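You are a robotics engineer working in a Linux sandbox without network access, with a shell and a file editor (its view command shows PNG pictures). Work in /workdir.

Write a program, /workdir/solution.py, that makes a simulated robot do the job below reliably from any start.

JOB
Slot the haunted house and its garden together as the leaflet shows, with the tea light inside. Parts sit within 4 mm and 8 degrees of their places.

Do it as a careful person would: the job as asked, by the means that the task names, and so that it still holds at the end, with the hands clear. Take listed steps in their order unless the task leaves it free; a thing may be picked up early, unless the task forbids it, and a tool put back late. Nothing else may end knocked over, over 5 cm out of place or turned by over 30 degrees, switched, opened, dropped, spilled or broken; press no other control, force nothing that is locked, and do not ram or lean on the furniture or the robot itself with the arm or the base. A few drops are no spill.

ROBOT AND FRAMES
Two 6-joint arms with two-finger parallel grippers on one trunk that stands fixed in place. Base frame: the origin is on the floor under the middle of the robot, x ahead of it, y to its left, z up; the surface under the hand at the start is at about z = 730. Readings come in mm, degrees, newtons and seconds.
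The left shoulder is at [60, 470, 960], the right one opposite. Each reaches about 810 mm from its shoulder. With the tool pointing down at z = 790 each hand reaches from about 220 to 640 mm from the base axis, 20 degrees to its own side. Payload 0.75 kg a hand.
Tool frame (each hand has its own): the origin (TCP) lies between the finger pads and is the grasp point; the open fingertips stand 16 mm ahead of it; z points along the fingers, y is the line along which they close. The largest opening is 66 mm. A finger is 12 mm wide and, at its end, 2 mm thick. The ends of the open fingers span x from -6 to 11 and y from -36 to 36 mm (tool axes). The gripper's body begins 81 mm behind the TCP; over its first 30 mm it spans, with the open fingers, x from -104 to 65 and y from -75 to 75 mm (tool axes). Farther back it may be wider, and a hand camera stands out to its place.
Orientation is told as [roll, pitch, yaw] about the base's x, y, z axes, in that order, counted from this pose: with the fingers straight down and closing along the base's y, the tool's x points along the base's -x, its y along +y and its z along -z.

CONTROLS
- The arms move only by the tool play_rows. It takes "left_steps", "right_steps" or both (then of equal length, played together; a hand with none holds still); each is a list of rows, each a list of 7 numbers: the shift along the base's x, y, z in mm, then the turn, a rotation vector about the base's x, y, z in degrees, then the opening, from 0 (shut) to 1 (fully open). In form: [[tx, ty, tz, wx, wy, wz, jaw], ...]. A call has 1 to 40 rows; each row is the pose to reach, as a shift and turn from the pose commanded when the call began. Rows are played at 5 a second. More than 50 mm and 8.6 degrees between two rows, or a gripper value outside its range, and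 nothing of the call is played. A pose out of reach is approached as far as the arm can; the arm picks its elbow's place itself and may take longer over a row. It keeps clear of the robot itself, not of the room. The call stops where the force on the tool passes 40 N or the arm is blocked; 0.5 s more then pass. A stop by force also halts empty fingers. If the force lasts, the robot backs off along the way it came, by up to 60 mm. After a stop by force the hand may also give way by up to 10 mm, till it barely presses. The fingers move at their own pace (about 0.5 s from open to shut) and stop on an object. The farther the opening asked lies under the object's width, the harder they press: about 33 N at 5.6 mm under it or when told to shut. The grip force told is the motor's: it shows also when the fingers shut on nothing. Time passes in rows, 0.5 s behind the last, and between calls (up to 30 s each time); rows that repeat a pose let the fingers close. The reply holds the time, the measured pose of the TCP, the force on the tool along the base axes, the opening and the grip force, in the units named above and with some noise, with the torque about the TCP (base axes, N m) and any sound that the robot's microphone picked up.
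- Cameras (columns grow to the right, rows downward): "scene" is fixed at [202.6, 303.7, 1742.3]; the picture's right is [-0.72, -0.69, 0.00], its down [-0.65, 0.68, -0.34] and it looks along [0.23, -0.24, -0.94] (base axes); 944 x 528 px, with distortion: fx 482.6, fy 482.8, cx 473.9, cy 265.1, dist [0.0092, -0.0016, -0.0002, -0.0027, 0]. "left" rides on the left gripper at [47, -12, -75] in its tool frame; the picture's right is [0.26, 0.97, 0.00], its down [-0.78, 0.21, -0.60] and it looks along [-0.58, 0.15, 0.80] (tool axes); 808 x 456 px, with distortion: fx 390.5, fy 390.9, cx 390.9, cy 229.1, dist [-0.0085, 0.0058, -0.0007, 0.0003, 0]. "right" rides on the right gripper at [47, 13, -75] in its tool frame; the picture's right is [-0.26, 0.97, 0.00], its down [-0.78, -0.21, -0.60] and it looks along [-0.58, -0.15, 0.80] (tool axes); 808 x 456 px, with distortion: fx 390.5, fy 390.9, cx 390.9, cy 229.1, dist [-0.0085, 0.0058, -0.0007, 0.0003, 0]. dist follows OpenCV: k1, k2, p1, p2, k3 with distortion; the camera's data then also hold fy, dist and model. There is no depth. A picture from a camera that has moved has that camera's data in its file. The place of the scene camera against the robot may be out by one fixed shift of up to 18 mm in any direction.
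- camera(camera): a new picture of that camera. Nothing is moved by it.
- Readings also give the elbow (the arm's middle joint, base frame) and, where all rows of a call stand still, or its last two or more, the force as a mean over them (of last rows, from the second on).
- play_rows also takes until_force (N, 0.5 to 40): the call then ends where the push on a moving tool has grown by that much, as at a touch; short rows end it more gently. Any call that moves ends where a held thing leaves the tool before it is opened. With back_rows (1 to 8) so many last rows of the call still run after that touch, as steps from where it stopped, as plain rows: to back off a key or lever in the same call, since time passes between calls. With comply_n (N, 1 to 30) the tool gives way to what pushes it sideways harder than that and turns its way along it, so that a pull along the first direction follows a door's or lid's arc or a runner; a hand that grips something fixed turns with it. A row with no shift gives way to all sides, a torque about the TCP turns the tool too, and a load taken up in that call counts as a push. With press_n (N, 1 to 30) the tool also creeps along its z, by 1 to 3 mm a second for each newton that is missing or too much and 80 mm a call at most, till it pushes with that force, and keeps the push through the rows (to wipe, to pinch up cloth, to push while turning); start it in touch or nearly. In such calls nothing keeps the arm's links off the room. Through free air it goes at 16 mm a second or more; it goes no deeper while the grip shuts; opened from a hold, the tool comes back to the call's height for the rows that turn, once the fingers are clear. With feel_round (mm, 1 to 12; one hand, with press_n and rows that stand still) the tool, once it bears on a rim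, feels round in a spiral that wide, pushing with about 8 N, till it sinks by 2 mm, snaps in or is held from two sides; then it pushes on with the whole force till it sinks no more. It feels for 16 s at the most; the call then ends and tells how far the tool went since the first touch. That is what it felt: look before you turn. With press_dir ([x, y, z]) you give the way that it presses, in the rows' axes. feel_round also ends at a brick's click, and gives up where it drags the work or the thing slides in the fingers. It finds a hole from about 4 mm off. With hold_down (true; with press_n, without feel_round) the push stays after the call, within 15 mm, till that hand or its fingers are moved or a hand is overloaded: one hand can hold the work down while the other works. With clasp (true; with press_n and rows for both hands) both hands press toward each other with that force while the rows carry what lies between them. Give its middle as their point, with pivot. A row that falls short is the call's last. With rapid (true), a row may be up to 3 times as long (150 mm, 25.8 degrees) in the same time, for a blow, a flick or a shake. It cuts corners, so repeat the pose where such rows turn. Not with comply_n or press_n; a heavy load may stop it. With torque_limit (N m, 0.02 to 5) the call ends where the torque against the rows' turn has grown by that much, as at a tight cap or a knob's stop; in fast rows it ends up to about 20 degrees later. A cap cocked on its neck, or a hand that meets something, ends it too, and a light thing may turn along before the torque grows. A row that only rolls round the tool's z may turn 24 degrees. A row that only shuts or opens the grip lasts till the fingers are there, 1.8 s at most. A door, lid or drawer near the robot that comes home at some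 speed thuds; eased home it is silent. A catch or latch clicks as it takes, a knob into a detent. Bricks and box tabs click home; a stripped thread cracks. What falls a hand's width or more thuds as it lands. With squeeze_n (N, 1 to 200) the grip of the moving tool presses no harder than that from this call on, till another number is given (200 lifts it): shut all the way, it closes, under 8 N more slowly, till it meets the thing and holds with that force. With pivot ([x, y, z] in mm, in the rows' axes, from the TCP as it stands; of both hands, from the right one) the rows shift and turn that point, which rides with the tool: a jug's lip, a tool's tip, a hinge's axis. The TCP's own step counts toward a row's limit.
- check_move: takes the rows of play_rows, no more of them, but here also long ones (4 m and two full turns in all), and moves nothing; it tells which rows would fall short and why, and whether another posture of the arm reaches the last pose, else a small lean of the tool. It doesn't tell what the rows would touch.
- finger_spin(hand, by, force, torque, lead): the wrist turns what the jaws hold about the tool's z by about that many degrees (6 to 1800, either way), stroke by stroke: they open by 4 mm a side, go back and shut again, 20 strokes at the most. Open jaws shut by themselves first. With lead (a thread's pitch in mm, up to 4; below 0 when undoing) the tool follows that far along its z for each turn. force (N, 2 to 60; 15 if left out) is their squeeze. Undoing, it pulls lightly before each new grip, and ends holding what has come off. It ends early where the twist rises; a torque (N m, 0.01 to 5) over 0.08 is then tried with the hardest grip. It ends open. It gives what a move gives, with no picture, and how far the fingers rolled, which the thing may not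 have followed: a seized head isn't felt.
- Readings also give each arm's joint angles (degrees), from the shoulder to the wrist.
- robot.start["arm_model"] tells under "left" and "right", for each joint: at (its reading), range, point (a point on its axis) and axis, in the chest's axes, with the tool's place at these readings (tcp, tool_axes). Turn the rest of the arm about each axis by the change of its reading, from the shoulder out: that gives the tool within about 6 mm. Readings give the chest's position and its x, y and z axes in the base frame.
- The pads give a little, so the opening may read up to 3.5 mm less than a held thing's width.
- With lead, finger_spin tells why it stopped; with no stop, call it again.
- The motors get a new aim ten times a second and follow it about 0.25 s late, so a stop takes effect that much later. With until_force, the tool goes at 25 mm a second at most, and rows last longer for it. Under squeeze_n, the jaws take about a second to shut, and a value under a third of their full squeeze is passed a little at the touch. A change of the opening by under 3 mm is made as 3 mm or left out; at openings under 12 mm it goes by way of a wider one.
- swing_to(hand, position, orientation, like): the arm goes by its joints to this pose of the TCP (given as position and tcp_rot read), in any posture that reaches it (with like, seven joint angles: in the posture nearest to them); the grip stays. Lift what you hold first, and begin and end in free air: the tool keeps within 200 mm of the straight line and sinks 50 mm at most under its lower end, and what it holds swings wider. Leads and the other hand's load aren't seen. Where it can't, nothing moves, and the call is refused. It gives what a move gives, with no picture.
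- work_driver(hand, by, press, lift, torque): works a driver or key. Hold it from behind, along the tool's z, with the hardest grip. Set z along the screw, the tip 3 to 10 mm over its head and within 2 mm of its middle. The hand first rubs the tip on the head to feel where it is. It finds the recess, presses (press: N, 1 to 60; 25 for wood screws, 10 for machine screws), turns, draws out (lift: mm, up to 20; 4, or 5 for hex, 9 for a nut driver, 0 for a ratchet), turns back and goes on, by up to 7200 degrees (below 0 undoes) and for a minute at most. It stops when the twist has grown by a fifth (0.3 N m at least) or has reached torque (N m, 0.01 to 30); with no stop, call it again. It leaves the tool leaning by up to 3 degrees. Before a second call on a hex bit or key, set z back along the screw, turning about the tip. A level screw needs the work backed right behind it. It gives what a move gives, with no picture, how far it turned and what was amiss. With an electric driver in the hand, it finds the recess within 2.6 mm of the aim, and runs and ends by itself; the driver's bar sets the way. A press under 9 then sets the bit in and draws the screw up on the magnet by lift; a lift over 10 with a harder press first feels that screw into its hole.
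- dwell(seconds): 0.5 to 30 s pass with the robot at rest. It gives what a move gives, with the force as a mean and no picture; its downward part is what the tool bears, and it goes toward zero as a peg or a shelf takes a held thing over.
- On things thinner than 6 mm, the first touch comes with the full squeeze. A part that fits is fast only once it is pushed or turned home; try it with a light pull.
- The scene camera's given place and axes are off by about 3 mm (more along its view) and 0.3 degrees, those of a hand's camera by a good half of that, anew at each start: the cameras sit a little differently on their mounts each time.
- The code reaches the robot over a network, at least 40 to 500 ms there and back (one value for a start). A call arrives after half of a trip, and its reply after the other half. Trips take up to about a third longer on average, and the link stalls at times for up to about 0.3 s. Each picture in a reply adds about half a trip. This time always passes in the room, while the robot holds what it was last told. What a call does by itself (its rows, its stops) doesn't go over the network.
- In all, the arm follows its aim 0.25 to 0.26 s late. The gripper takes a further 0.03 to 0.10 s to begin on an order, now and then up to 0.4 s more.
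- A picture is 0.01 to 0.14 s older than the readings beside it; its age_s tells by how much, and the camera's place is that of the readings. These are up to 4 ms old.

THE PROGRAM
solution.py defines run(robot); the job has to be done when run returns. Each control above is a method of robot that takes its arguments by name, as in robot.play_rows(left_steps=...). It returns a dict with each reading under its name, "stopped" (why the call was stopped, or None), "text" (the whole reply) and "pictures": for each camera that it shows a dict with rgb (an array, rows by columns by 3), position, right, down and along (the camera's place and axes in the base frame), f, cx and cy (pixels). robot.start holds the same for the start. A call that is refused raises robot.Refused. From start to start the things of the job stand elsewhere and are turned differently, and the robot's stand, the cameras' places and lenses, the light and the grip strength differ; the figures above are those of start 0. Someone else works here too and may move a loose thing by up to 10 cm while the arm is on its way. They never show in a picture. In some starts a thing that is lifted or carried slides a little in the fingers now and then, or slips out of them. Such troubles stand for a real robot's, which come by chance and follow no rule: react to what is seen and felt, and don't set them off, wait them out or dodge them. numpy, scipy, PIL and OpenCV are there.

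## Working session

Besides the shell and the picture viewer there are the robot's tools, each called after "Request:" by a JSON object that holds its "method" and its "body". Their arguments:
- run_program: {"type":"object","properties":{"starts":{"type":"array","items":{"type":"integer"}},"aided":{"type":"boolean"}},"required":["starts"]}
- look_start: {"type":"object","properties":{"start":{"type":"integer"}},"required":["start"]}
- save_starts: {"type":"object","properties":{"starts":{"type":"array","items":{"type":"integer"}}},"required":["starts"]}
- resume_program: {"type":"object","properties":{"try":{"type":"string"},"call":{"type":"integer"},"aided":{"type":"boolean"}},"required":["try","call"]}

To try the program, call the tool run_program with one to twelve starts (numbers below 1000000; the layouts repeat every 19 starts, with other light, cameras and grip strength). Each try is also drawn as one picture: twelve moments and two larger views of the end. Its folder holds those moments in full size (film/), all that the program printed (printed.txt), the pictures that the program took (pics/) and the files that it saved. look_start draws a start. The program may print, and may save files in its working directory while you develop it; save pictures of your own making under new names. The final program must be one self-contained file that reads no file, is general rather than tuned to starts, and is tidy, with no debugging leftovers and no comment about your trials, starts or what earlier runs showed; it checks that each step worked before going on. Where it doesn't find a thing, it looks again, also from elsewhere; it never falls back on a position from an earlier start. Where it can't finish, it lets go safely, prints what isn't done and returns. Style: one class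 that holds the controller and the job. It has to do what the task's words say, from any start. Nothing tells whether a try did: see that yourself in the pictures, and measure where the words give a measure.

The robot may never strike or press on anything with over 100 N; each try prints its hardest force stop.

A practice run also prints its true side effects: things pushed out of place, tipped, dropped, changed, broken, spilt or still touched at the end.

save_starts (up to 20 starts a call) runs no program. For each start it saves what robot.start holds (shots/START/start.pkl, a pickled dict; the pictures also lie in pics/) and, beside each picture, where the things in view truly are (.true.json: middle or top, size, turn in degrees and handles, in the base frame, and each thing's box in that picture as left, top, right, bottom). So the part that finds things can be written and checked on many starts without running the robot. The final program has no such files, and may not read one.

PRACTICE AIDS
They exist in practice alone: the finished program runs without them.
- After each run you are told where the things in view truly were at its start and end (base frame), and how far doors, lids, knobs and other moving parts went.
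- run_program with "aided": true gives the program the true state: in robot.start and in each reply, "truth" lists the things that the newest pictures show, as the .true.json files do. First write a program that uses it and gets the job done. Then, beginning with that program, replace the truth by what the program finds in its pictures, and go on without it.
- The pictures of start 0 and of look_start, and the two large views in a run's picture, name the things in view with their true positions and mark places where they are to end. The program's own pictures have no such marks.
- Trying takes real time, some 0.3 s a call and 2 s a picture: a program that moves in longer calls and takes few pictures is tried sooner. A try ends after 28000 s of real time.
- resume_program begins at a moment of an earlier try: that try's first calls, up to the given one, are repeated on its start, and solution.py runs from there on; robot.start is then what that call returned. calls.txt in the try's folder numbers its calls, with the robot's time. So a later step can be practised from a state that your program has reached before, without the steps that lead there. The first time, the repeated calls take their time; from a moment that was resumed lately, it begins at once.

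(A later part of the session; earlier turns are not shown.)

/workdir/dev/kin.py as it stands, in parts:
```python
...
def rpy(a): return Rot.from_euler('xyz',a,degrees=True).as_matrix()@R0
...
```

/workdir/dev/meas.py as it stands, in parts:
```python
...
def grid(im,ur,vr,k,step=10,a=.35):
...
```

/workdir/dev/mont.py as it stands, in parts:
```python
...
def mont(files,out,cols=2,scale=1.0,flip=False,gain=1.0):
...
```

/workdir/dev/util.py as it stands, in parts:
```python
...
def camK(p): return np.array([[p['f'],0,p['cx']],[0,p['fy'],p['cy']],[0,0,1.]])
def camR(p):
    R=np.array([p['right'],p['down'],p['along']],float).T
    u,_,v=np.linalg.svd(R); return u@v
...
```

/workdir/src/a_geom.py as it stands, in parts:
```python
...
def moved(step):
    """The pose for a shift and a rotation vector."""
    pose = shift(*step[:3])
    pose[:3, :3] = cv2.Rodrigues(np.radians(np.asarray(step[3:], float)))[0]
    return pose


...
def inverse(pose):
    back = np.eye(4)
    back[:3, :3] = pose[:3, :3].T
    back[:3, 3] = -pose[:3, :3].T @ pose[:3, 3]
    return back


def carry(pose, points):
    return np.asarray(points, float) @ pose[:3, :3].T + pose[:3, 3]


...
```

```bash
cd /workdir && cat dev/kin.py dev/ctl.py dev/util.py dev/meas.py dev/mont.py dev/fric.py
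```

```text
import numpy as np
from scipy.spatial.transform import Rotation as Rot
R0=np.diag([-1.,1,-1])
def rpy(a): return Rot.from_euler('xyz',a,degrees=True).as_matrix()@R0
def torpy(R): return Rot.from_matrix(R@R0).as_euler('xyz',degrees=True)
def rot(axis,deg): return Rot.from_rotvec(np.array(axis,float)/np.linalg.norm(axis)*deg,degrees=True).as_matrix()
def fk_model(m,q,chest=(0,0,960)):
    R=np.eye(3);t=np.zeros(3);pts=[]
    for i in range(7):
        pts.append(R@np.array(m['point'][i])+t)
        if i==2: continue
        r=rot(m['axis'][i],q[i]-m['at'][i]);p=np.array(m['point'][i])
        t=t+R@(p-r@p);R=R@r
    return R@np.array(m['tcp'])+t+chest,R@np.array(m['tool_axes']).T,np.array(pts)+chest
SH={'left':np.array([60.,470,960]),'right':np.array([60.,-470,960])}
SG={'left':-1,'right':1}
LU=np.hypot(59.55,300); AU=np.degrees(np.arctan2(59.55,300)); LF=300.; LT=199.8
def Rz(d):
    c,s=np.cos(np.radians(d)),np.sin(np.radians(d)); return np.array([[c,-s,0],[s,c,0],[0,0,1]])
def Ry(d):
    c,s=np.cos(np.radians(d)),np.sin(np.radians(d)); return np.array([[c,0,s],[0,1,0],[-s,0,c]])
def Rx(d):
    c,s=np.cos(np.radians(d)),np.sin(np.radians(d)); return np.array([[1,0,0],[0,c,-s],[0,s,c]])
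def fk(h,q):
    g=SG[h];R=Rz(g*q[0])@Ry(q[1]);e=SH[h]+R@[59.55,0,300];R=R@Ry(q[3]);w=e+R@[0,0,LF]
    R=R@Rz(g*q[4])@Ry(q[5])@Rz(g*q[6]);return w+R[:,2]*LT,R,e,w
def ik(h,p,R,flip=False):
    g=SG[h];w=np.array(p)-R[:,2]*LT-SH[h];d=np.linalg.norm(w)
    if d>LU+LF-1e-6: return None
    a=np.degrees(np.arctan2(w[1],w[0]));r=np.hypot(w[0],w[1])
    bend=np.degrees(np.arccos((d*d-LU*LU-LF*LF)/(2*LU*LF)))
    al=np.degrees(np.arctan2(r,w[2]))-np.degrees(np.arccos((d*d+LU*LU-LF*LF)/(2*LU*d)))
    q2=al-AU;q4=bend+AU
    M=(Rz(a)@Ry(q2+q4)).T@R
    q6=np.degrees(np.arccos(np.clip(M[2,2],-1,1)));q5=np.degrees(np.arctan2(M[1,2],M[0,2]));q7=np.degrees(np.arctan2(M[2,1],-M[2,0]))
    if flip: q6=-q6;q5=(q5+360)%360-180;q7=(q7+360)%360-180
    return np.array([g*a,q2,0,q4,g*q5,q6,g*q7])
CAMP={'left':np.array([47.,-12,-75]),'right':np.array([47.,13,-75])}
def _o(M):
    u,_,v=np.linalg.svd(np.array(M).T);return u@v
CAMR={'left':_o([[.26,.97,0],[-.78,.21,-.6],[-.58,.15,.8]]),'right':_o([[-.26,.97,0],[-.78,-.21,-.6],[-.58,-.15,.8]])}
import numpy as np,time
np.set_printoptions(suppress=True,precision=2,linewidth=200)
from kin import *
class C:
    def __init__(s,robot):
        s.r=robot; s.last=robot.start
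        s.cmd={h:[np.array(robot.start[h+'_position'],float),rpy(robot.start[h+'_tcp_rot'])] for h in('left','right')}
        s.jaw={'left':1,'right':1}; s.verbose=True; s.recs=[]; s.pics=[]
    def log(s,h,o):
        s.recs.append(dict(h=h,cp=s.cmd[h][0].copy(),cR=s.cmd[h][1].copy(),o={k:v for k,v in o.items() if k not in('pictures',)}))
    def pic(s,h,tag=''):
        p=s.r.camera(camera=h)['pictures'][h]; s.pics.append(dict(h=h,tag=tag,p=p,o={k:v for k,v in s.last.items() if k not in('pictures',)},n=len(s.recs))); return p
    def save(s):
        import pickle; pickle.dump(dict(recs=s.recs,pics=s.pics,start=s.r.start),open('log.pkl','wb'))
    def goq(s,h,q,**k):
        p,R,_,_=fk(h,q); return s.go(h,p,R,**k)
    def joints_to(s,h,p,R,jaw=None):
        q0=ik(h,*s.cmd[h]);q1=ik(h,p,R);assert q1 is not None and abs(q1[6])<175,(p,q1)
        p0,Rc=s.cmd[h];jaw=s.jaw[h] if jaw is None else jaw;s.jaw[h]=jaw
        n=int(max(np.abs(q1-q0)[[0,1,3]].max()/2.5,np.abs(q1-q0)[4:].sum()/7))+1
        Q=[q0+(q1-q0)*i/n for i in range(1,n+1)]+[q1]
        for k in range(0,len(Q),40):
            p0,Rc=s.cmd[h];rows=[]
            for q in Q[k:k+40]:
                a,b,_,_=fk(h,q);rows.append([float(v) for v in(*(a-p0),*Rot.from_matrix(b@Rc.T).as_rotvec(degrees=True),jaw)])
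            o=s.r.play_rows(**{h+'_steps':rows});s.cmd[h]=[a,b];s.last=o
        s.log(h,o);print('jt',h,q1.round(1),o[h+'_joint angles'],o['stopped'],[k+':'+str(v) for k,v in o.items() if 'reach' in k]);return o
    def go(s,h,p,R=None,jaw=None,step=30,rot=6,hold=0,**k):
        p0,Rc=s.cmd[h]; R=Rc if R is None else R; jaw=s.jaw[h] if jaw is None else jaw; s.jaw[h]=jaw
        d=np.array(p,float)-p0; w=Rot.from_matrix(R@Rc.T).as_rotvec(degrees=True)
        n=int(max(np.linalg.norm(d)/step,np.linalg.norm(w)/rot))+1
        rows=[[*(d*i/n),*(w*i/n),jaw] for i in range(1,n+1)]
        rows=[[float(v) for v in r] for r in rows]; rows+=[rows[-1]]*hold
        t=time.time()
        o=s.r.play_rows(**{h+'_steps':rows},**k); s.cmd[h]=[np.array(p,float),R]; s.last=o
        s.log(h,o)
        if s.verbose: print('go',h,np.round(p,1),torpy(R).round(1),'->',o[h+'_position'],o[h+'_tcp_rot'],'F',o[h+'_force'],'w',o[h+'_grip_width'],o[h+'_grasp_force'],o['stopped'],o['clock'],round(time.time()-t,2),[k+':'+str(v) for k,v in o.items() if 'reach' in k or 'sound' in k or 'hear' in k])
        return o
def view_pose(h,target,dirn,dist,ok=lambda p,R:True,px=(390,280),maxang=35,seed=0):
    rng=np.random.default_rng(seed);best=None
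    v=np.array([(px[0]-390.9)/390.5,(px[1]-229.1)/390.9,1]);v/=np.linalg.norm(v);vt=CAMR[h]@v
    for i in range(6000):
        R=rpy([rng.uniform(-50,50),rng.uniform(-80,20),rng.uniform(-60,60)])
        d=R@vt;ang=np.degrees(np.arccos(d@dirn))
        if ang>maxang: continue
        p=target-d*dist-R@CAMP[h];q=ik(h,p,R)
        if q is None or q[3]<28 or abs(q[1])>68 or q[5]>120 or not ok(p,R): continue
        if best is None or ang<best[0]: best=(ang,p,R)
    return best

def look_pose(h,target,dist,lean,roll,px=(390,260)):
    """tool leaning outward by lean, rolled about its z, so that target shows at px"""
    d=np.array(target)-SH[h];az=np.degrees(np.arctan2(d[1],d[0]))
    R=Rz(az)@Ry(-lean)@R0@Rz(roll)
    v=np.array([(px[0]-390.9)/390.5,(px[1]-229.1)/390.9,1]);v/=np.linalg.norm(v)
    return np.array(target)-R@CAMR[h]@v*dist-R@CAMP[h],R
import numpy as np, cv2, json, pickle
def load_start(s): return pickle.load(open(f'/workdir/shots/{s}/start.pkl','rb'))
def camK(p): return np.array([[p['f'],0,p['cx']],[0,p['fy'],p['cy']],[0,0,1.]])
def camR(p):
    R=np.array([p['right'],p['down'],p['along']],float).T
    u,_,v=np.linalg.svd(R); return u@v
def ray(p,uv):
    n=cv2.undistortPoints(np.array(uv,float).reshape(-1,1,2),camK(p),np.array(p['dist'],float)).reshape(-1,2)
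    d=np.c_[n,np.ones(len(n))]@camR(p).T
    return d/np.linalg.norm(d,axis=1,keepdims=True)
def onplane(p,uv,z):
    d=ray(p,uv); o=np.array(p['position'],float)
    return o+d*((z-o[2])/d[:,2])[:,None]
def tri(obs):
    A=np.zeros((3,3));b=np.zeros(3)
    for p,uv in obs:
        d=ray(p,uv)[0];M=np.eye(3)-np.outer(d,d);A+=M;b+=M@np.array(p['position'],float)
    return np.linalg.solve(A,b)
from util import *
from kin import *
from scipy.ndimage import map_coordinates
from scipy.optimize import least_squares
def proj(p,rv,t,X): return cv2.projectPoints(np.asarray(X,float).reshape(-1,3),rv,t,camK(p),np.array(p['dist'],float))[0].reshape(-1,2)
def pnp(p,X,uv):
    ok,rv,t=cv2.solvePnP(np.array(X,float),np.array(uv,float),camK(p),np.array(p['dist'],float),flags=cv2.SOLVEPNP_SQPNP); return rv.ravel(),t.ravel()
def edges(p,rv,t,segs,rng,step=2.,thr=6):
    img=cv2.GaussianBlur(p['rgb'].astype(np.float32),(0,0),0.7)
    X=[];T=[];I=[]
    for i,(a,b) in enumerate(segs):
        a=np.array(a,float);b=np.array(b,float);L=np.linalg.norm(b-a);n=max(1,int(L/step))
        for k in range(n): X.append(a+(b-a)*(k+.5)/n);T.append((b-a)/L);I.append(i)
    X=np.array(X);T=np.array(T);I=np.array(I)
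    u=proj(p,rv,t,X);d=proj(p,rv,t,X+T*.1)-u;d/=np.linalg.norm(d,axis=1)[:,None];n=np.c_[-d[:,1],d[:,0]]
    s=np.arange(-rng-1,rng+1.01,.25);P=u[:,None]+n[:,None]*s[None,:,None]
    prof=cv2.remap(img,P[...,0].astype(np.float32),P[...,1].astype(np.float32),cv2.INTER_CUBIC,borderValue=0)
    g=np.linalg.norm(prof[:,4:]-prof[:,:-4],axis=2);s=s[2:-2]
    k=g[:,1:-1].argmax(1)+1;r=np.arange(len(k));a,b,c=g[r,k-1],g[r,k],g[r,k+1]
    off=s[k]+.25*np.clip(.5*(a-c)/(a-2*b+c-1e-9),-1,1)
    H,W=img.shape[:2]
    ok=(b>thr)&(k>1)&(k<len(s)-2)&(P.min((1,2))>1)&(P[...,0].max(1)<W-2)&(P[...,1].max(1)<H-2)
    return X[ok],n[ok],(u+n*off[:,None])[ok],I[ok],prof[ok]
def refine(p,rv,t,segs,rngs=(5,3,2),mask=None):
    for rng in rngs:
        X,n,m,I,_=edges(p,rv,t,segs,rng)
        if mask is not None:
            k=~mask[m[:,1].astype(int),m[:,0].astype(int)];X,n,m=X[k],n[k],m[k]
        f=lambda x:((proj(p,x[:3],x[3:],X)-m)*n).sum(1)
        r=least_squares(f,np.r_[rv,t],loss='cauchy',f_scale=.4,x_scale=[.01]*3+[1]*3);rv,t=r.x[:3],r.x[3:]
    return rv,t,np.median(np.abs(r.fun)),len(X)
def rectify(p,rv,t,o,eu,ev,ur,vr,k):
    u=np.arange(ur[0],ur[1],1/k);v=np.arange(vr[1],vr[0],-1/k);U,V=np.meshgrid(u,v)
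    X=np.array(o)+U[...,None]*np.array(eu)+V[...,None]*np.array(ev)
    m=proj(p,rv,t,X).reshape(*U.shape,2).astype(np.float32)
    return cv2.remap(p['rgb'],m[...,0],m[...,1],cv2.INTER_CUBIC)
def grid(im,ur,vr,k,step=10,a=.35):
    g=im.copy()
    for u in range(int(np.ceil(ur[0]/step))*step,int(ur[1])+1,step):
        x=int(round((u-ur[0])*k));cv2.line(g,(x,0),(x,g.shape[0]),(255,255,0) if u else (255,0,0),1)
    for v in range(int(np.ceil(vr[0]/step))*step,int(vr[1])+1,step):
        y=int(round((vr[1]-v)*k));cv2.line(g,(0,y),(g.shape[1],y),(255,255,0) if v else (255,0,0),1)
    g=cv2.addWeighted(g,a,im,1-a,0)
    for u in range(int(np.ceil(ur[0]/step))*step,int(ur[1])+1,step): cv2.putText(g,str(u),(int((u-ur[0])*k)+1,10),0,.35,(255,0,0),1)
    for v in range(int(np.ceil(vr[0]/step))*step,int(vr[1])+1,step): cv2.putText(g,str(v),(1,int((vr[1]-v)*k)-1),0,.35,(255,0,0),1)
    return g
def save(f,im): cv2.imwrite(f,np.ascontiguousarray(im[...,::-1]))
def fingermask(p):
    m=(cv2.GaussianBlur(p['rgb'],(0,0),1).max(2)<75).astype(np.uint8)
    m=cv2.morphologyEx(m,cv2.MORPH_OPEN,np.ones((11,11)));return cv2.dilate(m,np.ones((13,13)))>0
import sys,cv2,numpy as np
def mont(files,out,cols=2,scale=1.0,flip=False,gain=1.0):
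    ims=[]
    for f in files:
        i=cv2.imread(f) if isinstance(f,str) else f
        if flip: i=i[::-1,::-1].copy()
        i=np.clip(i.astype(float)*gain,0,255).astype(np.uint8)
        i=cv2.resize(i,None,fx=scale,fy=scale,interpolation=cv2.INTER_CUBIC if scale>1 else cv2.INTER_AREA)
        if isinstance(f,str): cv2.putText(i,f.split('/')[-1],(5,18),0,0.55,(0,255,255),1)
        ims.append(i)
    H=max(i.shape[0] for i in ims);W=max(i.shape[1] for i in ims)
    ims=[np.pad(i,((0,H-i.shape[0]),(0,W-i.shape[1]),(0,0))) for i in ims]
    while len(ims)%cols: ims.append(np.zeros_like(ims[0]))
    cv2.imwrite(out,np.vstack([np.hstack(ims[r:r+cols]) for r in range(0,len(ims),cols)]))
if __name__=='__main__':
    mont(sys.argv[4:],sys.argv[1],int(sys.argv[2]),float(sys.argv[3]))
import sys,pickle; sys.path.insert(0,'/workdir/dev')
from ctl import *
K=[0,1,3,4,5,6]
def grav(h,q):
    p,R,e,w=fk(h,q);g=SG[h];a=Rz(g*q[0]);pitch=a[:,1];f=(w-e)/LF
    ax5=f*g;ax6=(a@Ry(q[1]+q[3])@Rz(g*q[4]))[:,1];ax7=R[:,2]*g
    m=[(0.8,(SH[h]+e)/2+0.15*(e-SH[h])),(0.75,e+0.55*(w-e)),(0.75,w+R@[-20,0,95])]
    def tq(ax,o,ms): return sum(np.cross(c-o,[0,0,-9.81*k])@ax for k,c in ms)/1000
    return np.array([0,tq(pitch,SH[h],m),tq(pitch,e,m[1:]),tq(ax5,w,m[2:]),tq(ax6,w,m[2:]),tq(ax7,w,m[2:])])
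if __name__=='__main__':
  for s in (3,22,1):
    L=pickle.load(open(f'runs/008_start{s}/log.pkl','rb'))
    for h in('left','right'):
        R=[r for r in L['recs'] if r['h']==h]
        qc=np.array([ik(h,r['cp'],r['cR']) for r in R]);qm=np.array([ik(h,r['o'][h+'_position'],rpy(r['o'][h+'_tcp_rot'])) for r in R])
        T=np.array([grav(h,q) for q in qm])[1:];e=(qm-qc)[1:,K];d=np.diff(qc,axis=0)[:,K];dm=np.diff(qm,axis=0)[:,K]
        out=[]
        for j in range(6):
            k=np.abs(d[:,j])>1.6;sg=np.sign(d[k,j]);A=np.c_[np.ones(k.sum()),T[k,j],-sg,-sg*np.abs(T[k,j])]
            x=np.linalg.lstsq(A,e[k,j],rcond=1e-6)[0];out.append(f'q{j+1} {x} sd{np.std(A@x-e[k,j]):.2f}')
        print(s,h,' '.join(out))
        if s==3 and h=='left':
            for a,b,c in list(zip(e,np.sign(d),T))[:27]: print(a,b,c)
```

```bash
cd /workdir && cat src/a_geom.py dev/eng0.py
```

```text
"""Slots a card haunted house and its garden together, as its leaflet shows.

Lengths are in mm and angles in degrees. Every thing, hand and camera is a
frame in one tree. Edge models of the things are fitted to the pictures of the
two hand cameras, which places both the things and the hands.
"""
import itertools

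import cv2
import numpy as np
from scipy.spatial import ConvexHull, cKDTree
from scipy.spatial.transform import Rotation

# ----------------------------------------------------------------- geometry

X, Y, Z = np.eye(3)


def unit(vector):
    vector = np.asarray(vector, float)
    return vector / np.linalg.norm(vector, axis=-1, keepdims=True)


def shift(x=0.0, y=0.0, z=0.0):
    pose = np.eye(4)
    pose[:3, 3] = x, y, z
    return pose


def turn(axis, degrees):
    return moved(np.r_[0, 0, 0, np.asarray(axis) * degrees])


def moved(step):
    """The pose for a shift and a rotation vector."""
    pose = shift(*step[:3])
    pose[:3, :3] = cv2.Rodrigues(np.radians(np.asarray(step[3:], float)))[0]
    return pose


def step_of(pose):
    """The shift and the rotation vector of a pose."""
    return np.r_[pose[:3, 3], Rotation.from_matrix(pose[:3, :3]).as_rotvec(degrees=True)]


def inverse(pose):
    back = np.eye(4)
    back[:3, :3] = pose[:3, :3].T
    back[:3, 3] = -pose[:3, :3].T @ pose[:3, 3]
    return back


def carry(pose, points):
    return np.asarray(points, float) @ pose[:3, :3].T + pose[:3, 3]


def from_axes(x, y, z, origin=(0, 0, 0)):
    left, _, right = np.linalg.svd(np.array([x, y, z], float).T)
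    pose = shift(*origin)
    pose[:3, :3] = left @ right
    return pose


def heading(vector):
    return np.degrees(np.arctan2(vector[1], vector[0]))


def angle_between(a, b):
    return np.degrees(np.arccos(np.clip(unit(a) @ unit(b), -1, 1)))


def wrapped(degrees, period=360):
    return (degrees + period / 2) % period - period / 2


import sys; sys.path.insert(0,'/workdir/src')
from a_geom import *
from types import SimpleNamespace as Record
UNKNOWN=(np.nan,)*3
def tone(rgb):
    log=np.log(np.asarray(rgb,np.float32)+22)
    return log@np.array([[0.8,7,0],[0.8,-7,-7],[0.8,0,7]],np.float32)
def likeness(a,b):
    return np.nan_to_num(np.exp(-0.5*((a-b)**2).sum(-1)))
def normal_of(c): return unit(np.cross(c,np.roll(c,-1,0)).sum(0))
def sides(c): return zip(c,np.roll(c,-1,0))
def shape(faces,prints=(),spacing=2.5):
    """faces: (corners ccw from outside, colour[, breadth]); prints: (corners, colour, ground)"""
    rims={};plates=[];lines=[]
    for corners,colour,*breadth in faces:
        corners=np.array(corners,float);n=normal_of(corners)
        for a,b in sides(corners): rims[tuple(np.r_[a,b].round(2))]=(n,colour,breadth[0] if breadth else 1e3)
        if not breadth:
            along=unit(corners[1]-corners[0]);f=from_axes(along,np.cross(n,along),n,corners[0])
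            plates.append((inverse(f),carry(inverse(f),corners)[:,:2].astype(np.float32)))
    for key,left in rims.items():
        back=key[3:]+key[:3]
        if back not in rims or key<back: lines.append((np.array(key[:3]),np.array(key[3:]),left,rims.get(back,(left[0],UNKNOWN,1e3))))
    for corners,colour,ground in prints:
        corners=np.array(corners,float);n=normal_of(corners)
        lines+=[(a,b,(n,colour,1e3),(n,ground,1e3)) for a,b in sides(corners)]
    rows=[]
    for a,b,left,right in lines:
        length=np.linalg.norm(b-a);count=max(1,round(length/spacing))
        for k in range(count): rows.append(np.r_[a+(b-a)*(k+.5)/count,(b-a)/length,left[0],right[0],left[1],right[1],left[2],right[2]])
    rows=np.array(rows)
    return Record(points=rows[:,:3],along=rows[:,3:6],normals=rows[:,6:12].reshape(-1,2,3),tones=tone(rows[:,12:18].reshape(-1,2,3)),breadths=rows[:,18:],plates=plates)
def frame(name,parent=None,local=None,shape=None): 
    f=Frame();f.name=name;f.parent=parent;f.local=np.eye(4) if local is None else local;f.shape=shape;return f
class Frame: pass
def world(f): return f.local if f.parent is None else world(f.parent)@f.local
def lineage(f): return [] if f is None else [f]+lineage(f.parent)
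def make_view(pic,parent,local,gain=1):
    v=frame('view',parent,local)
    v.K=np.array([[pic['f'],0,pic['cx']],[0,pic['fy'],pic['cy']],[0,0,1.]])
    v.rgb=cv2.GaussianBlur(cv2.undistort(pic['rgb'],v.K,np.array(pic['dist'],float)).astype(np.float32),(0,0),0.6)/np.float32(gain)
    v.tones=tone(v.rgb);v.hidden=np.zeros(v.rgb.shape[:2],bool)
    return v
def pixels(v,P):
    c=carry(inverse(world(v)),P);return c[:,:2]/np.maximum(c[:,2:],1e-3)*np.diag(v.K)[:2]+v.K[:2,2]
def covered(eye,P,bodies,own):
    out=np.zeros(len(P),bool);dist=np.linalg.norm(P-eye,axis=1)
    for b in bodies:
        Ti=inverse(world(b));margin=-0.2 if b is own else 1.2
        for to_plate,outline in b.shape.plates:
            M=to_plate@Ti;e=carry(M,eye);p=carry(M,P)
            with np.errstate(all='ignore'): share=e[2]/(e[2]-p[:,2])
            hit=e[:2]+share[:,None]*(p[:,:2]-e[:2])
            maybe=~out&(share>0)&((1-share)*dist>0.6)&(hit>outline.min(0)-margin).all(1)&(hit<outline.max(0)+margin).all(1)
            for i in np.flatnonzero(maybe): out[i]=cv2.pointPolygonTest(outline,(hit[i,0],hit[i,1]),True)>-margin
    return out
def expected(v,b,bodies,border=4):
    s=b.shape;T=world(b);eye=world(v)[:3,3];P=carry(T,s.points);uv=pixels(v,P)
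    to_eye=carry(inverse(T),eye)-s.points;dist=np.linalg.norm(to_eye,axis=1)
    facing=(s.normals*(to_eye/dist[:,None])[:,None]).sum(2)
    wide=(facing>0.06)&(facing*s.breadths*v.K[0,0]/dist[:,None]>2.2)
    tones=np.where(wide[...,None],s.tones,np.nan)
    d=pixels(v,carry(T,s.points+s.along))-uv;stretch=np.linalg.norm(d,axis=1)
    H,W=v.hidden.shape
    keep=~np.isnan(tones).all((1,2))&(likeness(tones[:,0],tones[:,1])<0.7)&(stretch*dist/v.K[0,0]>0.25)&((uv>border)&(uv<(W-border,H-border))).all(1)&((P-eye)@world(v)[:3,2]>20)
    i=np.flatnonzero(keep);i=i[~v.hidden[uv[i,1].astype(int),uv[i,0].astype(int)]];i=i[~covered(eye,P[i],bodies,b)]
    return Record(view=v,body=b,points=s.points[i],uv=uv[i],across=np.c_[-d[i,1],d[i,0]]/stretch[i,None],tones=tones[i],weight=np.minimum(1,stretch[i]))
def sample(img,uv): 
    uv=uv.astype(np.float32);return cv2.remap(img,uv[...,0],uv[...,1],cv2.INTER_LINEAR,borderMode=cv2.BORDER_REPLICATE)
def contrast(tones,before,after):
    known=(~np.isnan(tones[...,0])).sum(-1)
    return (likeness(before,tones[...,0,:])-likeness(after,tones[...,0,:])+likeness(after,tones[...,1,:])-likeness(before,tones[...,1,:]))/known
def match(e,reach):
    if not len(e.uv): e.found=e.uv;e.good=np.zeros(0,bool);return e
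    s=np.arange(-reach-1.5,reach+1.6,0.5);line=e.uv[:,None]+e.across[:,None]*s[:,None]
    rgb=sample(e.view.rgb,line);t=tone(rgb)
    fit=contrast(e.tones[:,None],t[:,:-6],t[:,6:]);slope=np.linalg.norm(rgb[:,4:-2]-rgb[:,2:-4],axis=2);s=s[3:-3]
    peak=np.zeros_like(fit,bool);peak[:,1:-1]=(slope[:,1:-1]>=slope[:,:-2])&(slope[:,1:-1]>slope[:,2:])&(slope[:,1:-1]>3)
    score=np.where(peak,fit,0);k=np.clip((score*(1-0.3*(s/reach)**2)).argmax(1),1,len(s)-2);r=np.arange(len(k))
    a,b,c=slope[r,k-1],slope[r,k],slope[r,k+1]
    e.found=e.uv+e.across*(s[k]+np.clip(0.25*(a-c)/(a-2*b+c-1e-6),-.5,.5))[:,None];e.good=score[r,k]>0.15;return e
def best_shift(es,reach,limit=350):
    v=es[0].view;uv,ac,tn=(np.concatenate([getattr(e,k) for e in es]) for k in('uv','across','tones'))
    if len(uv)<5: return np.zeros(2),0
    i=np.linspace(0,len(uv)-1,min(limit,len(uv))).astype(int);pad=reach+4;size=2*reach+1
    lo=np.maximum(uv.min(0)-pad,0).astype(int);hi=(uv.max(0)+pad+1).astype(int);roi=v.tones[lo[1]:hi[1],lo[0]:hi[0]];maps={}
    total=np.zeros((size,size),np.float32)
    for k in i:
        known=[j for j in(0,1) if not np.isnan(tn[k,j,0])]
        for j in known:
            key=tn[k,j].tobytes()
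            if key not in maps: maps[key]=np.pad(cv2.GaussianBlur(likeness(roi,tn[k,j]),(0,0),1),pad,mode='edge')
            for sign in(1,-1):
                x,y=np.round(uv[k]-lo+pad-reach+ac[k]*2*sign*(2*j-1)).astype(int);total+=sign/len(known)*maps[key][y:y+size,x:x+size]
    y,x=np.unravel_index(total.argmax(),total.shape);return np.array([x,y])-reach,total.max()/len(i)
def fit(views,targets,bodies,free,search=0,reaches=(6,4,2.5,2),noise=1.0):
    """free: {frame: six spreads}"""
    fr=list(free);start=[f.local.copy() for f in fr];prior=1/np.concatenate([free[f] for f in fr]).astype(float)**2
    for n,reach in enumerate(reaches):
        es=[]
        for v in views:
            seen=[expected(v,b,bodies) for b in targets]
            if n==0 and search:
                d,sc=best_shift(seen,search)
                for e in seen: e.uv=e.uv+d
            es+=[match(e,reach) for e in seen if len(e.uv)]
        for it in range(4):
            Hs=np.diag(prior);g=-prior*np.concatenate([step_of(inverse(a)@f.local) for a,f in zip(start,fr)])
            for e in es:
                C=world(e.view);P=carry(world(e.body),e.points);c=carry(inverse(C),P);uv=pixels(e.view,P)
                e.miss=((e.found-uv)*e.across).sum(1);a=e.across*np.diag(e.view.K)[:2]
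                pull=np.c_[a,-(a*c[:,:2]).sum(1)/c[:,2]]/c[:,2:]@C[:3,:3].T
                J=np.zeros((len(P),6*len(fr)))
                for k,f in enumerate(fr):
                    sign=(f in lineage(e.body))-(f in lineage(e.view))
                    if sign:
                        F=world(f);l=pull@F[:3,:3];J[:,6*k:6*k+6]=sign*np.c_[l,np.radians(np.cross(carry(inverse(F),P),l))]
                scale=max(0.5,reach/4) if it or n or not search else search
                w=e.good*e.weight/(1+(e.miss/scale)**2)/noise**2
                Hs+=J.T@(J*w[:,None]);g+=J.T@(w*e.miss)
            st=np.linalg.solve(Hs,g)
            for k,f in enumerate(fr): f.local=f.local@moved(st[6*k:6*k+6])
    sd=np.sqrt(np.diag(np.linalg.inv(Hs))).reshape(-1,6)
    return Record(edges=es,spread=dict(zip(fr,sd)),info=Hs-np.diag(prior),hits={(e.view,e.body):(int((e.good&(np.abs(e.miss)<1)).sum()),len(e.good)) for e in es})
def draw(v,es,k=2,gain=1.1):
    im=cv2.resize(np.clip(v.rgb*gain,0,255).astype(np.uint8),None,fx=k,fy=k,interpolation=cv2.INTER_CUBIC)[...,::-1].copy()
    for e in es:
        if e.view is not v: continue
        uv=pixels(v,carry(world(e.body),e.points));ok=e.good&(np.abs(e.miss)<1) if hasattr(e,'miss') else np.ones(len(uv),bool)
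        for p,o in zip(uv,ok): cv2.circle(im,tuple(np.round(((p+.5)*k-.5)*8).astype(int)),6,(0,255,0) if o else (0,0,255),-1,cv2.LINE_AA,3)
    return im
def rectangle(u,v,w,h): return [(u-w/2,v-h/2),(u+w/2,v-h/2),(u+w/2,v+h/2),(u-w/2,v+h/2)]
def oval(u,v,a,b,n=20): 
    k=1+(np.pi/n)**2/2;return [(u+a*k*np.cos(t),v+b*k*np.sin(t)) for t in np.arange(n)*2*np.pi/n]
def level(o,z): return [(u,v,z) for u,v in o]
def prism(o,z0,z1,top,side,breadth=()):
    return [(level(o,z1),top),(level(o[::-1],z0),top)]+[([(*a,z0),(*b,z0),(*b,z1),(*a,z1)],side,*breadth) for a,b in sides(o)]
GREEN=(118,162,113);RIM=(225,210,188);SLOT=(45,38,30);EARTH=(152,112,78);STONE=(203,184,164);BOARD=(95,85,68)
SLOTS=[(-39,4,19),(9,4,19),(-39,72,19),(9,72,19),(98,52,29),(-118,-38,26),(-62,-38,15),(56,-38,21),(116,-38,21),(-95,-82,51),(84,-82,51)]
def garden():
    pr=[(level(rectangle(-15,38,84,68),0),EARTH,GREEN),(level(rectangle(-116,50,40.5,40.5),0),RIM,GREEN),(level(rectangle(-116,50,37,37),0),(80,68,55),RIM)]
    for u,v,l in SLOTS: pr+=[(level(rectangle(u,v,l,3.6),0),SLOT,RIM),(level(rectangle(u,v,l+3.4,7.1),0),RIM,GREEN)]
    pr+=[(level(oval(-19+8*(k%2),-10-16*k,15,6.5),0),STONE,GREEN) for k in range(6)]
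    return shape([(level(rectangle(0,0,300,200),0),GREEN)],pr)
```

View /workdir/start0/pics/000_scene.png

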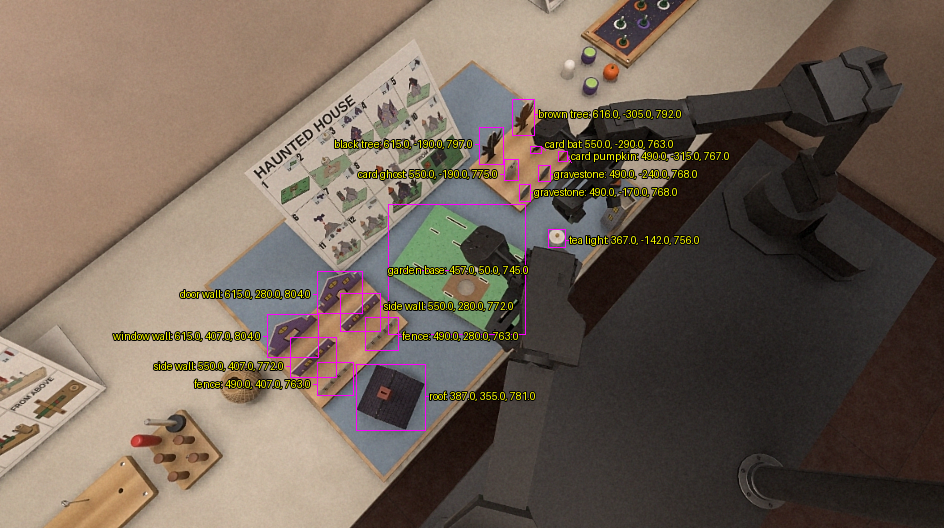

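```bash
cd /workdir && ls pics runs/010_start3 runs/010_start3/film && cat > /tmp/m.py <<'E'
import sys,pickle; sys.path.insert(0,'/workdir/dev')
from mont import *
L=pickle.load(open('runs/010_start3/log.pkl','rb'))
ims=[p['p']['rgb'][...,::-1] for p in L['pics'] if p['tag'].startswith('grip')]
mont(ims[0:22:2][:12],'pics/g.png',3,0.8)
E
python3 /tmp/m.py
```

```text
pics:
leafL.png
leafR.png
m.png
scenes0.png
scenes1.png

runs/010_start3:
calls.txt
film
film.png
log.pkl
pics
printed.txt
solution.py

runs/010_start3/film:
00_0s.png
01_11s.png
02_23s.png
03_29s.png
04_40s.png
05_45s.png
06_57s.png
07_57s.png
08_68s.png
09_74s.png
10_86s.png
11_86s.png
```

View /workdir/pics/g.png

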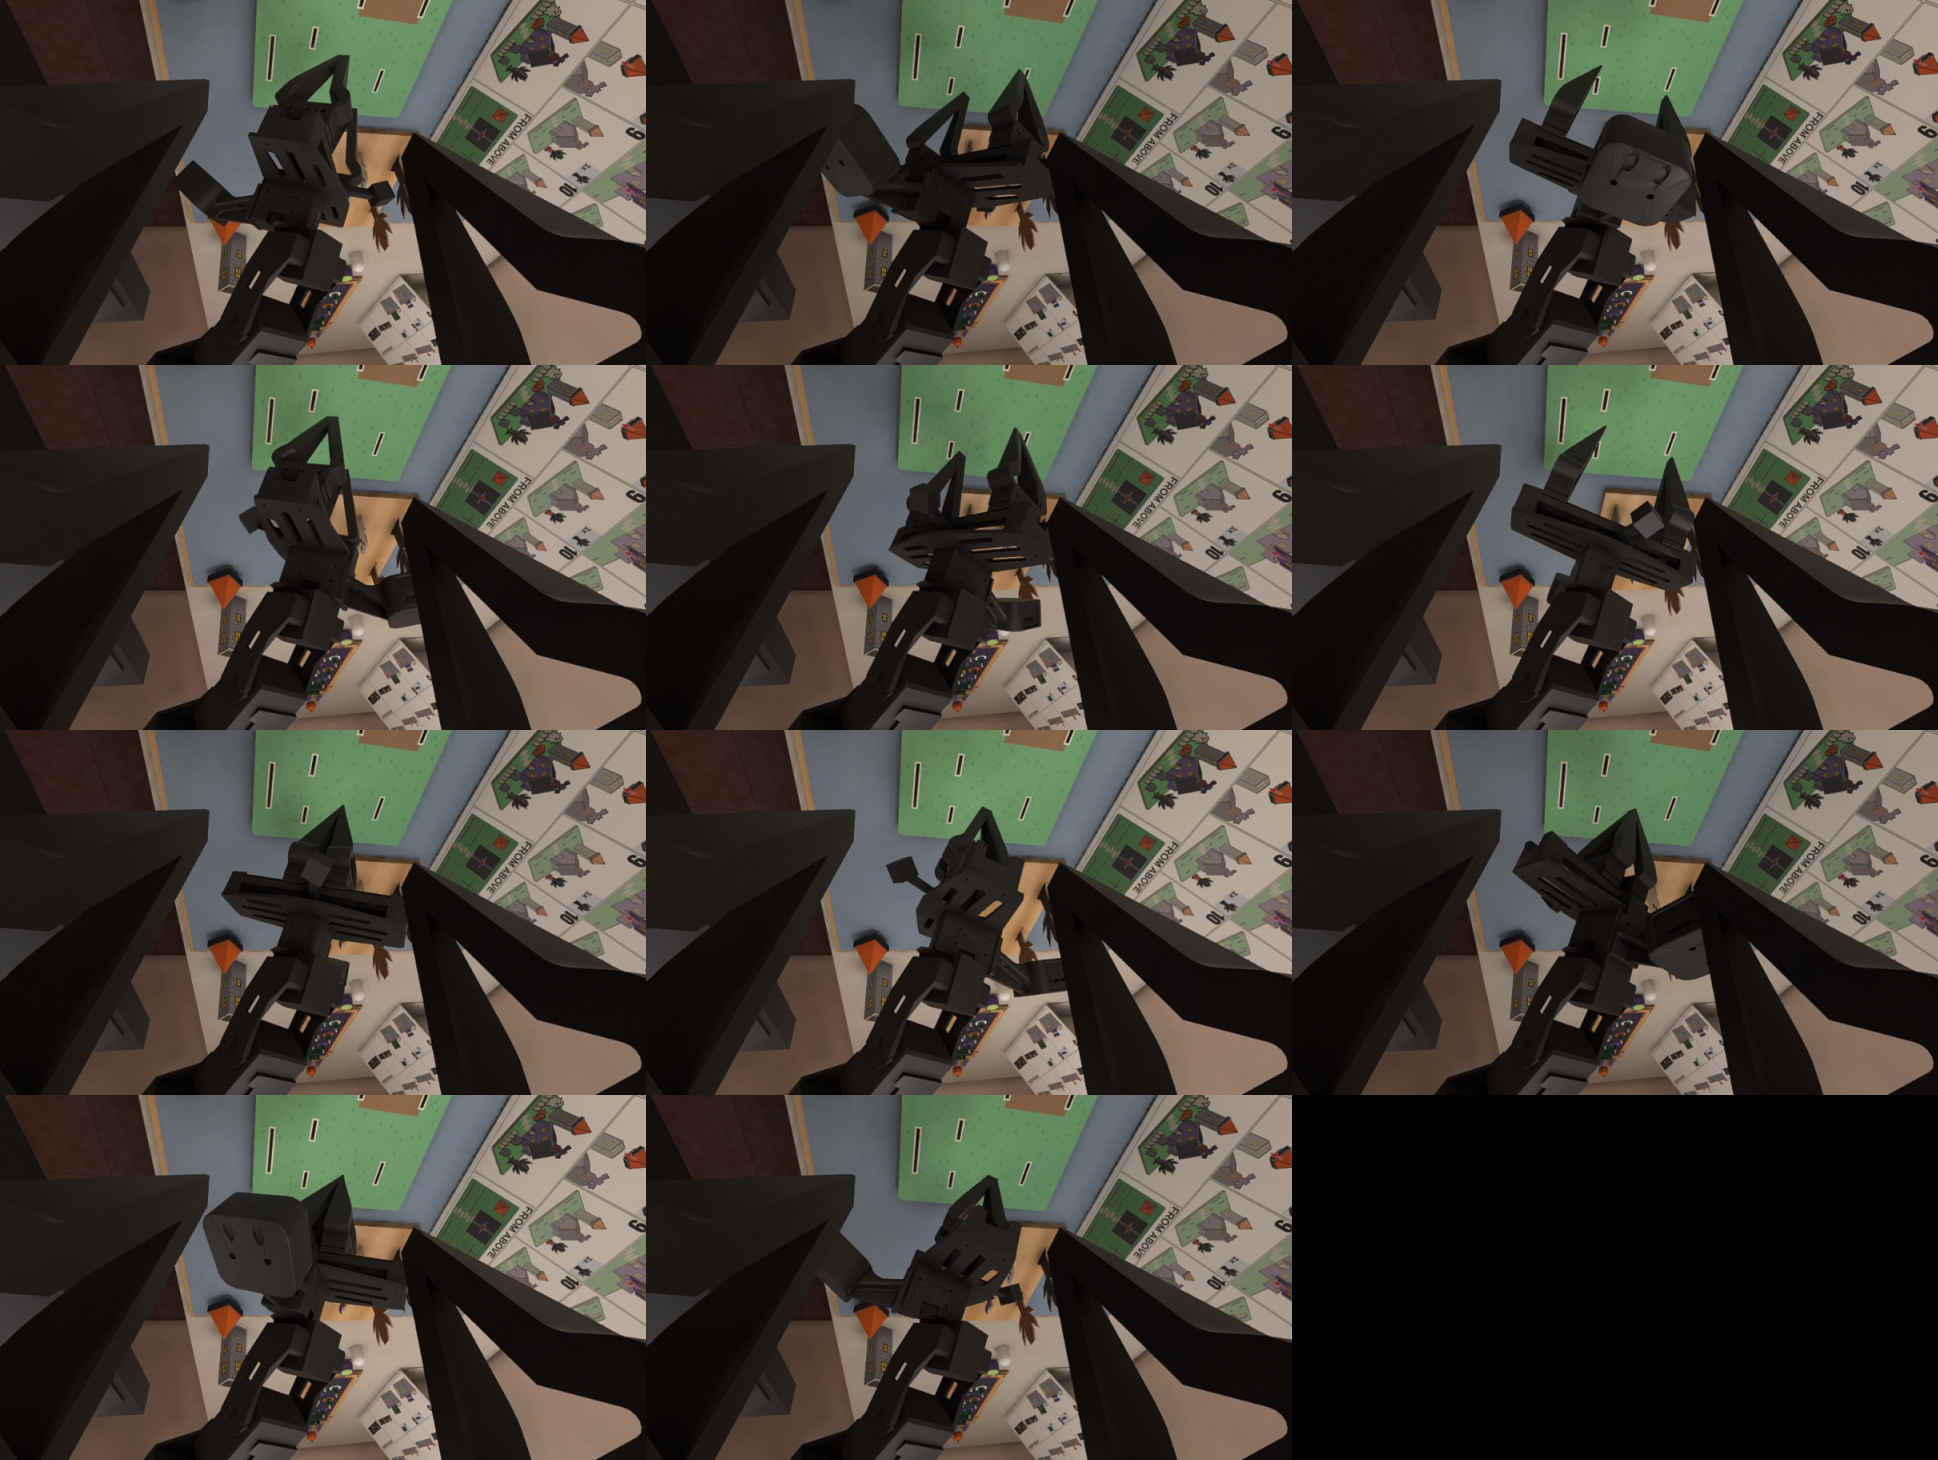

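```bash
cd /workdir && cat > dev/carve.py <<'E'
import sys,pickle; sys.path.insert(0,'/workdir/dev')
from meas import *
from eng0 import moved,carry,inverse
from scipy.optimize import minimize
L=pickle.load(open('runs/010_start3/log.pkl','rb'))
def T(R,p):
    M=np.eye(4);M[:3,:3]=R;M[:3,3]=p;return M
def prep(tag):
    out=[]
    for P in L['pics']:
        if P['tag']!=tag: continue
        p=P['p'];o=P['o'];rgb=cv2.undistort(p['rgb'],camK(p),np.array(p['dist']))
        f=cv2.GaussianBlur(rgb,(0,0),0.8).astype(int)
        dark=(f.max(2)<85)&(f.max(2)-f.min(2)<14)|(f.max(2)<40)
        dark=cv2.morphologyEx(dark.astype(np.uint8),cv2.MORPH_CLOSE,np.ones((3,3)))
        out.append((camK(p),T(camR(p),p['position']),T(rpy(o['right_tcp_rot']),o['right_position']),dark))
    return out
def carve(V,G,c,allow=0):
    bad=np.zeros(len(G),np.int8)
    for K,C,H,dark in V:
        A=V[0][2]
        M=inverse(C)@A@moved(c)@inverse(A)@H
        X=carry(M,G);uv=np.round(X[:,:2]/X[:,2:]*np.diag(K)[:2]+K[:2,2]).astype(int)
        ok=(uv>=0).all(1)&(uv<(808,456)).all(1)
        bad[ok]+=dark[uv[ok,1],uv[ok,0]]==0
    return bad<=allow
V1,V0=prep('grip1'),prep('grip0')
def gridp(s,z0=-110):
    x,y,z=np.meshgrid(np.arange(-120,80,s),np.arange(-85,85.1,s),np.arange(z0,25,s),indexing='ij');return np.c_[x.ravel(),y.ravel(),z.ravel()],x.shape
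G,sh=gridp(3)
rng=np.random.default_rng(0)
G=G+rng.uniform(-1.5,1.5,G.shape)
w=1+3*(G[:,2]>-40)+3*(G[:,0]>40)
f=lambda x:-(w*carve(V1,G,[x[0],x[1],0,x[2],x[3],0])).sum()-(w*carve(V0,G,[x[0],x[1],0,x[2],x[3],0])).sum()
r=minimize(f,np.zeros(4),method='Nelder-Mead',options=dict(initial_simplex=np.r_[np.zeros((1,4)),np.diag([5,5,2,2])],maxfev=120));print(r.x,r.fun,f(np.zeros(4)))
c=[r.x[0],r.x[1],0,r.x[2],r.x[3],0]
G,sh=gridp(1.5,-200);ims=[]
for V in(V1,V0):
    m=carve(V,G,c).reshape(sh)
    for ax,rg in((1,(-120,80)),(0,(-85,85))):
        im=np.clip(m.sum(ax).T*12+m.any(ax).T*70,0,255).astype(np.uint8)[::-1]
        im=cv2.cvtColor(cv2.resize(im,None,fx=4.5,fy=4.5,interpolation=0),cv2.COLOR_GRAY2RGB)
        ims.append(grid(im,rg,(-200,25),3,10)[...,::-1])
from mont import mont
mont(ims,'pics/g.png',4,0.85)
E
python3 dev/carve.py
```

```text
[-1.80090526 -2.37620634  1.93174789  1.51018724] -34365.0 -30484
```

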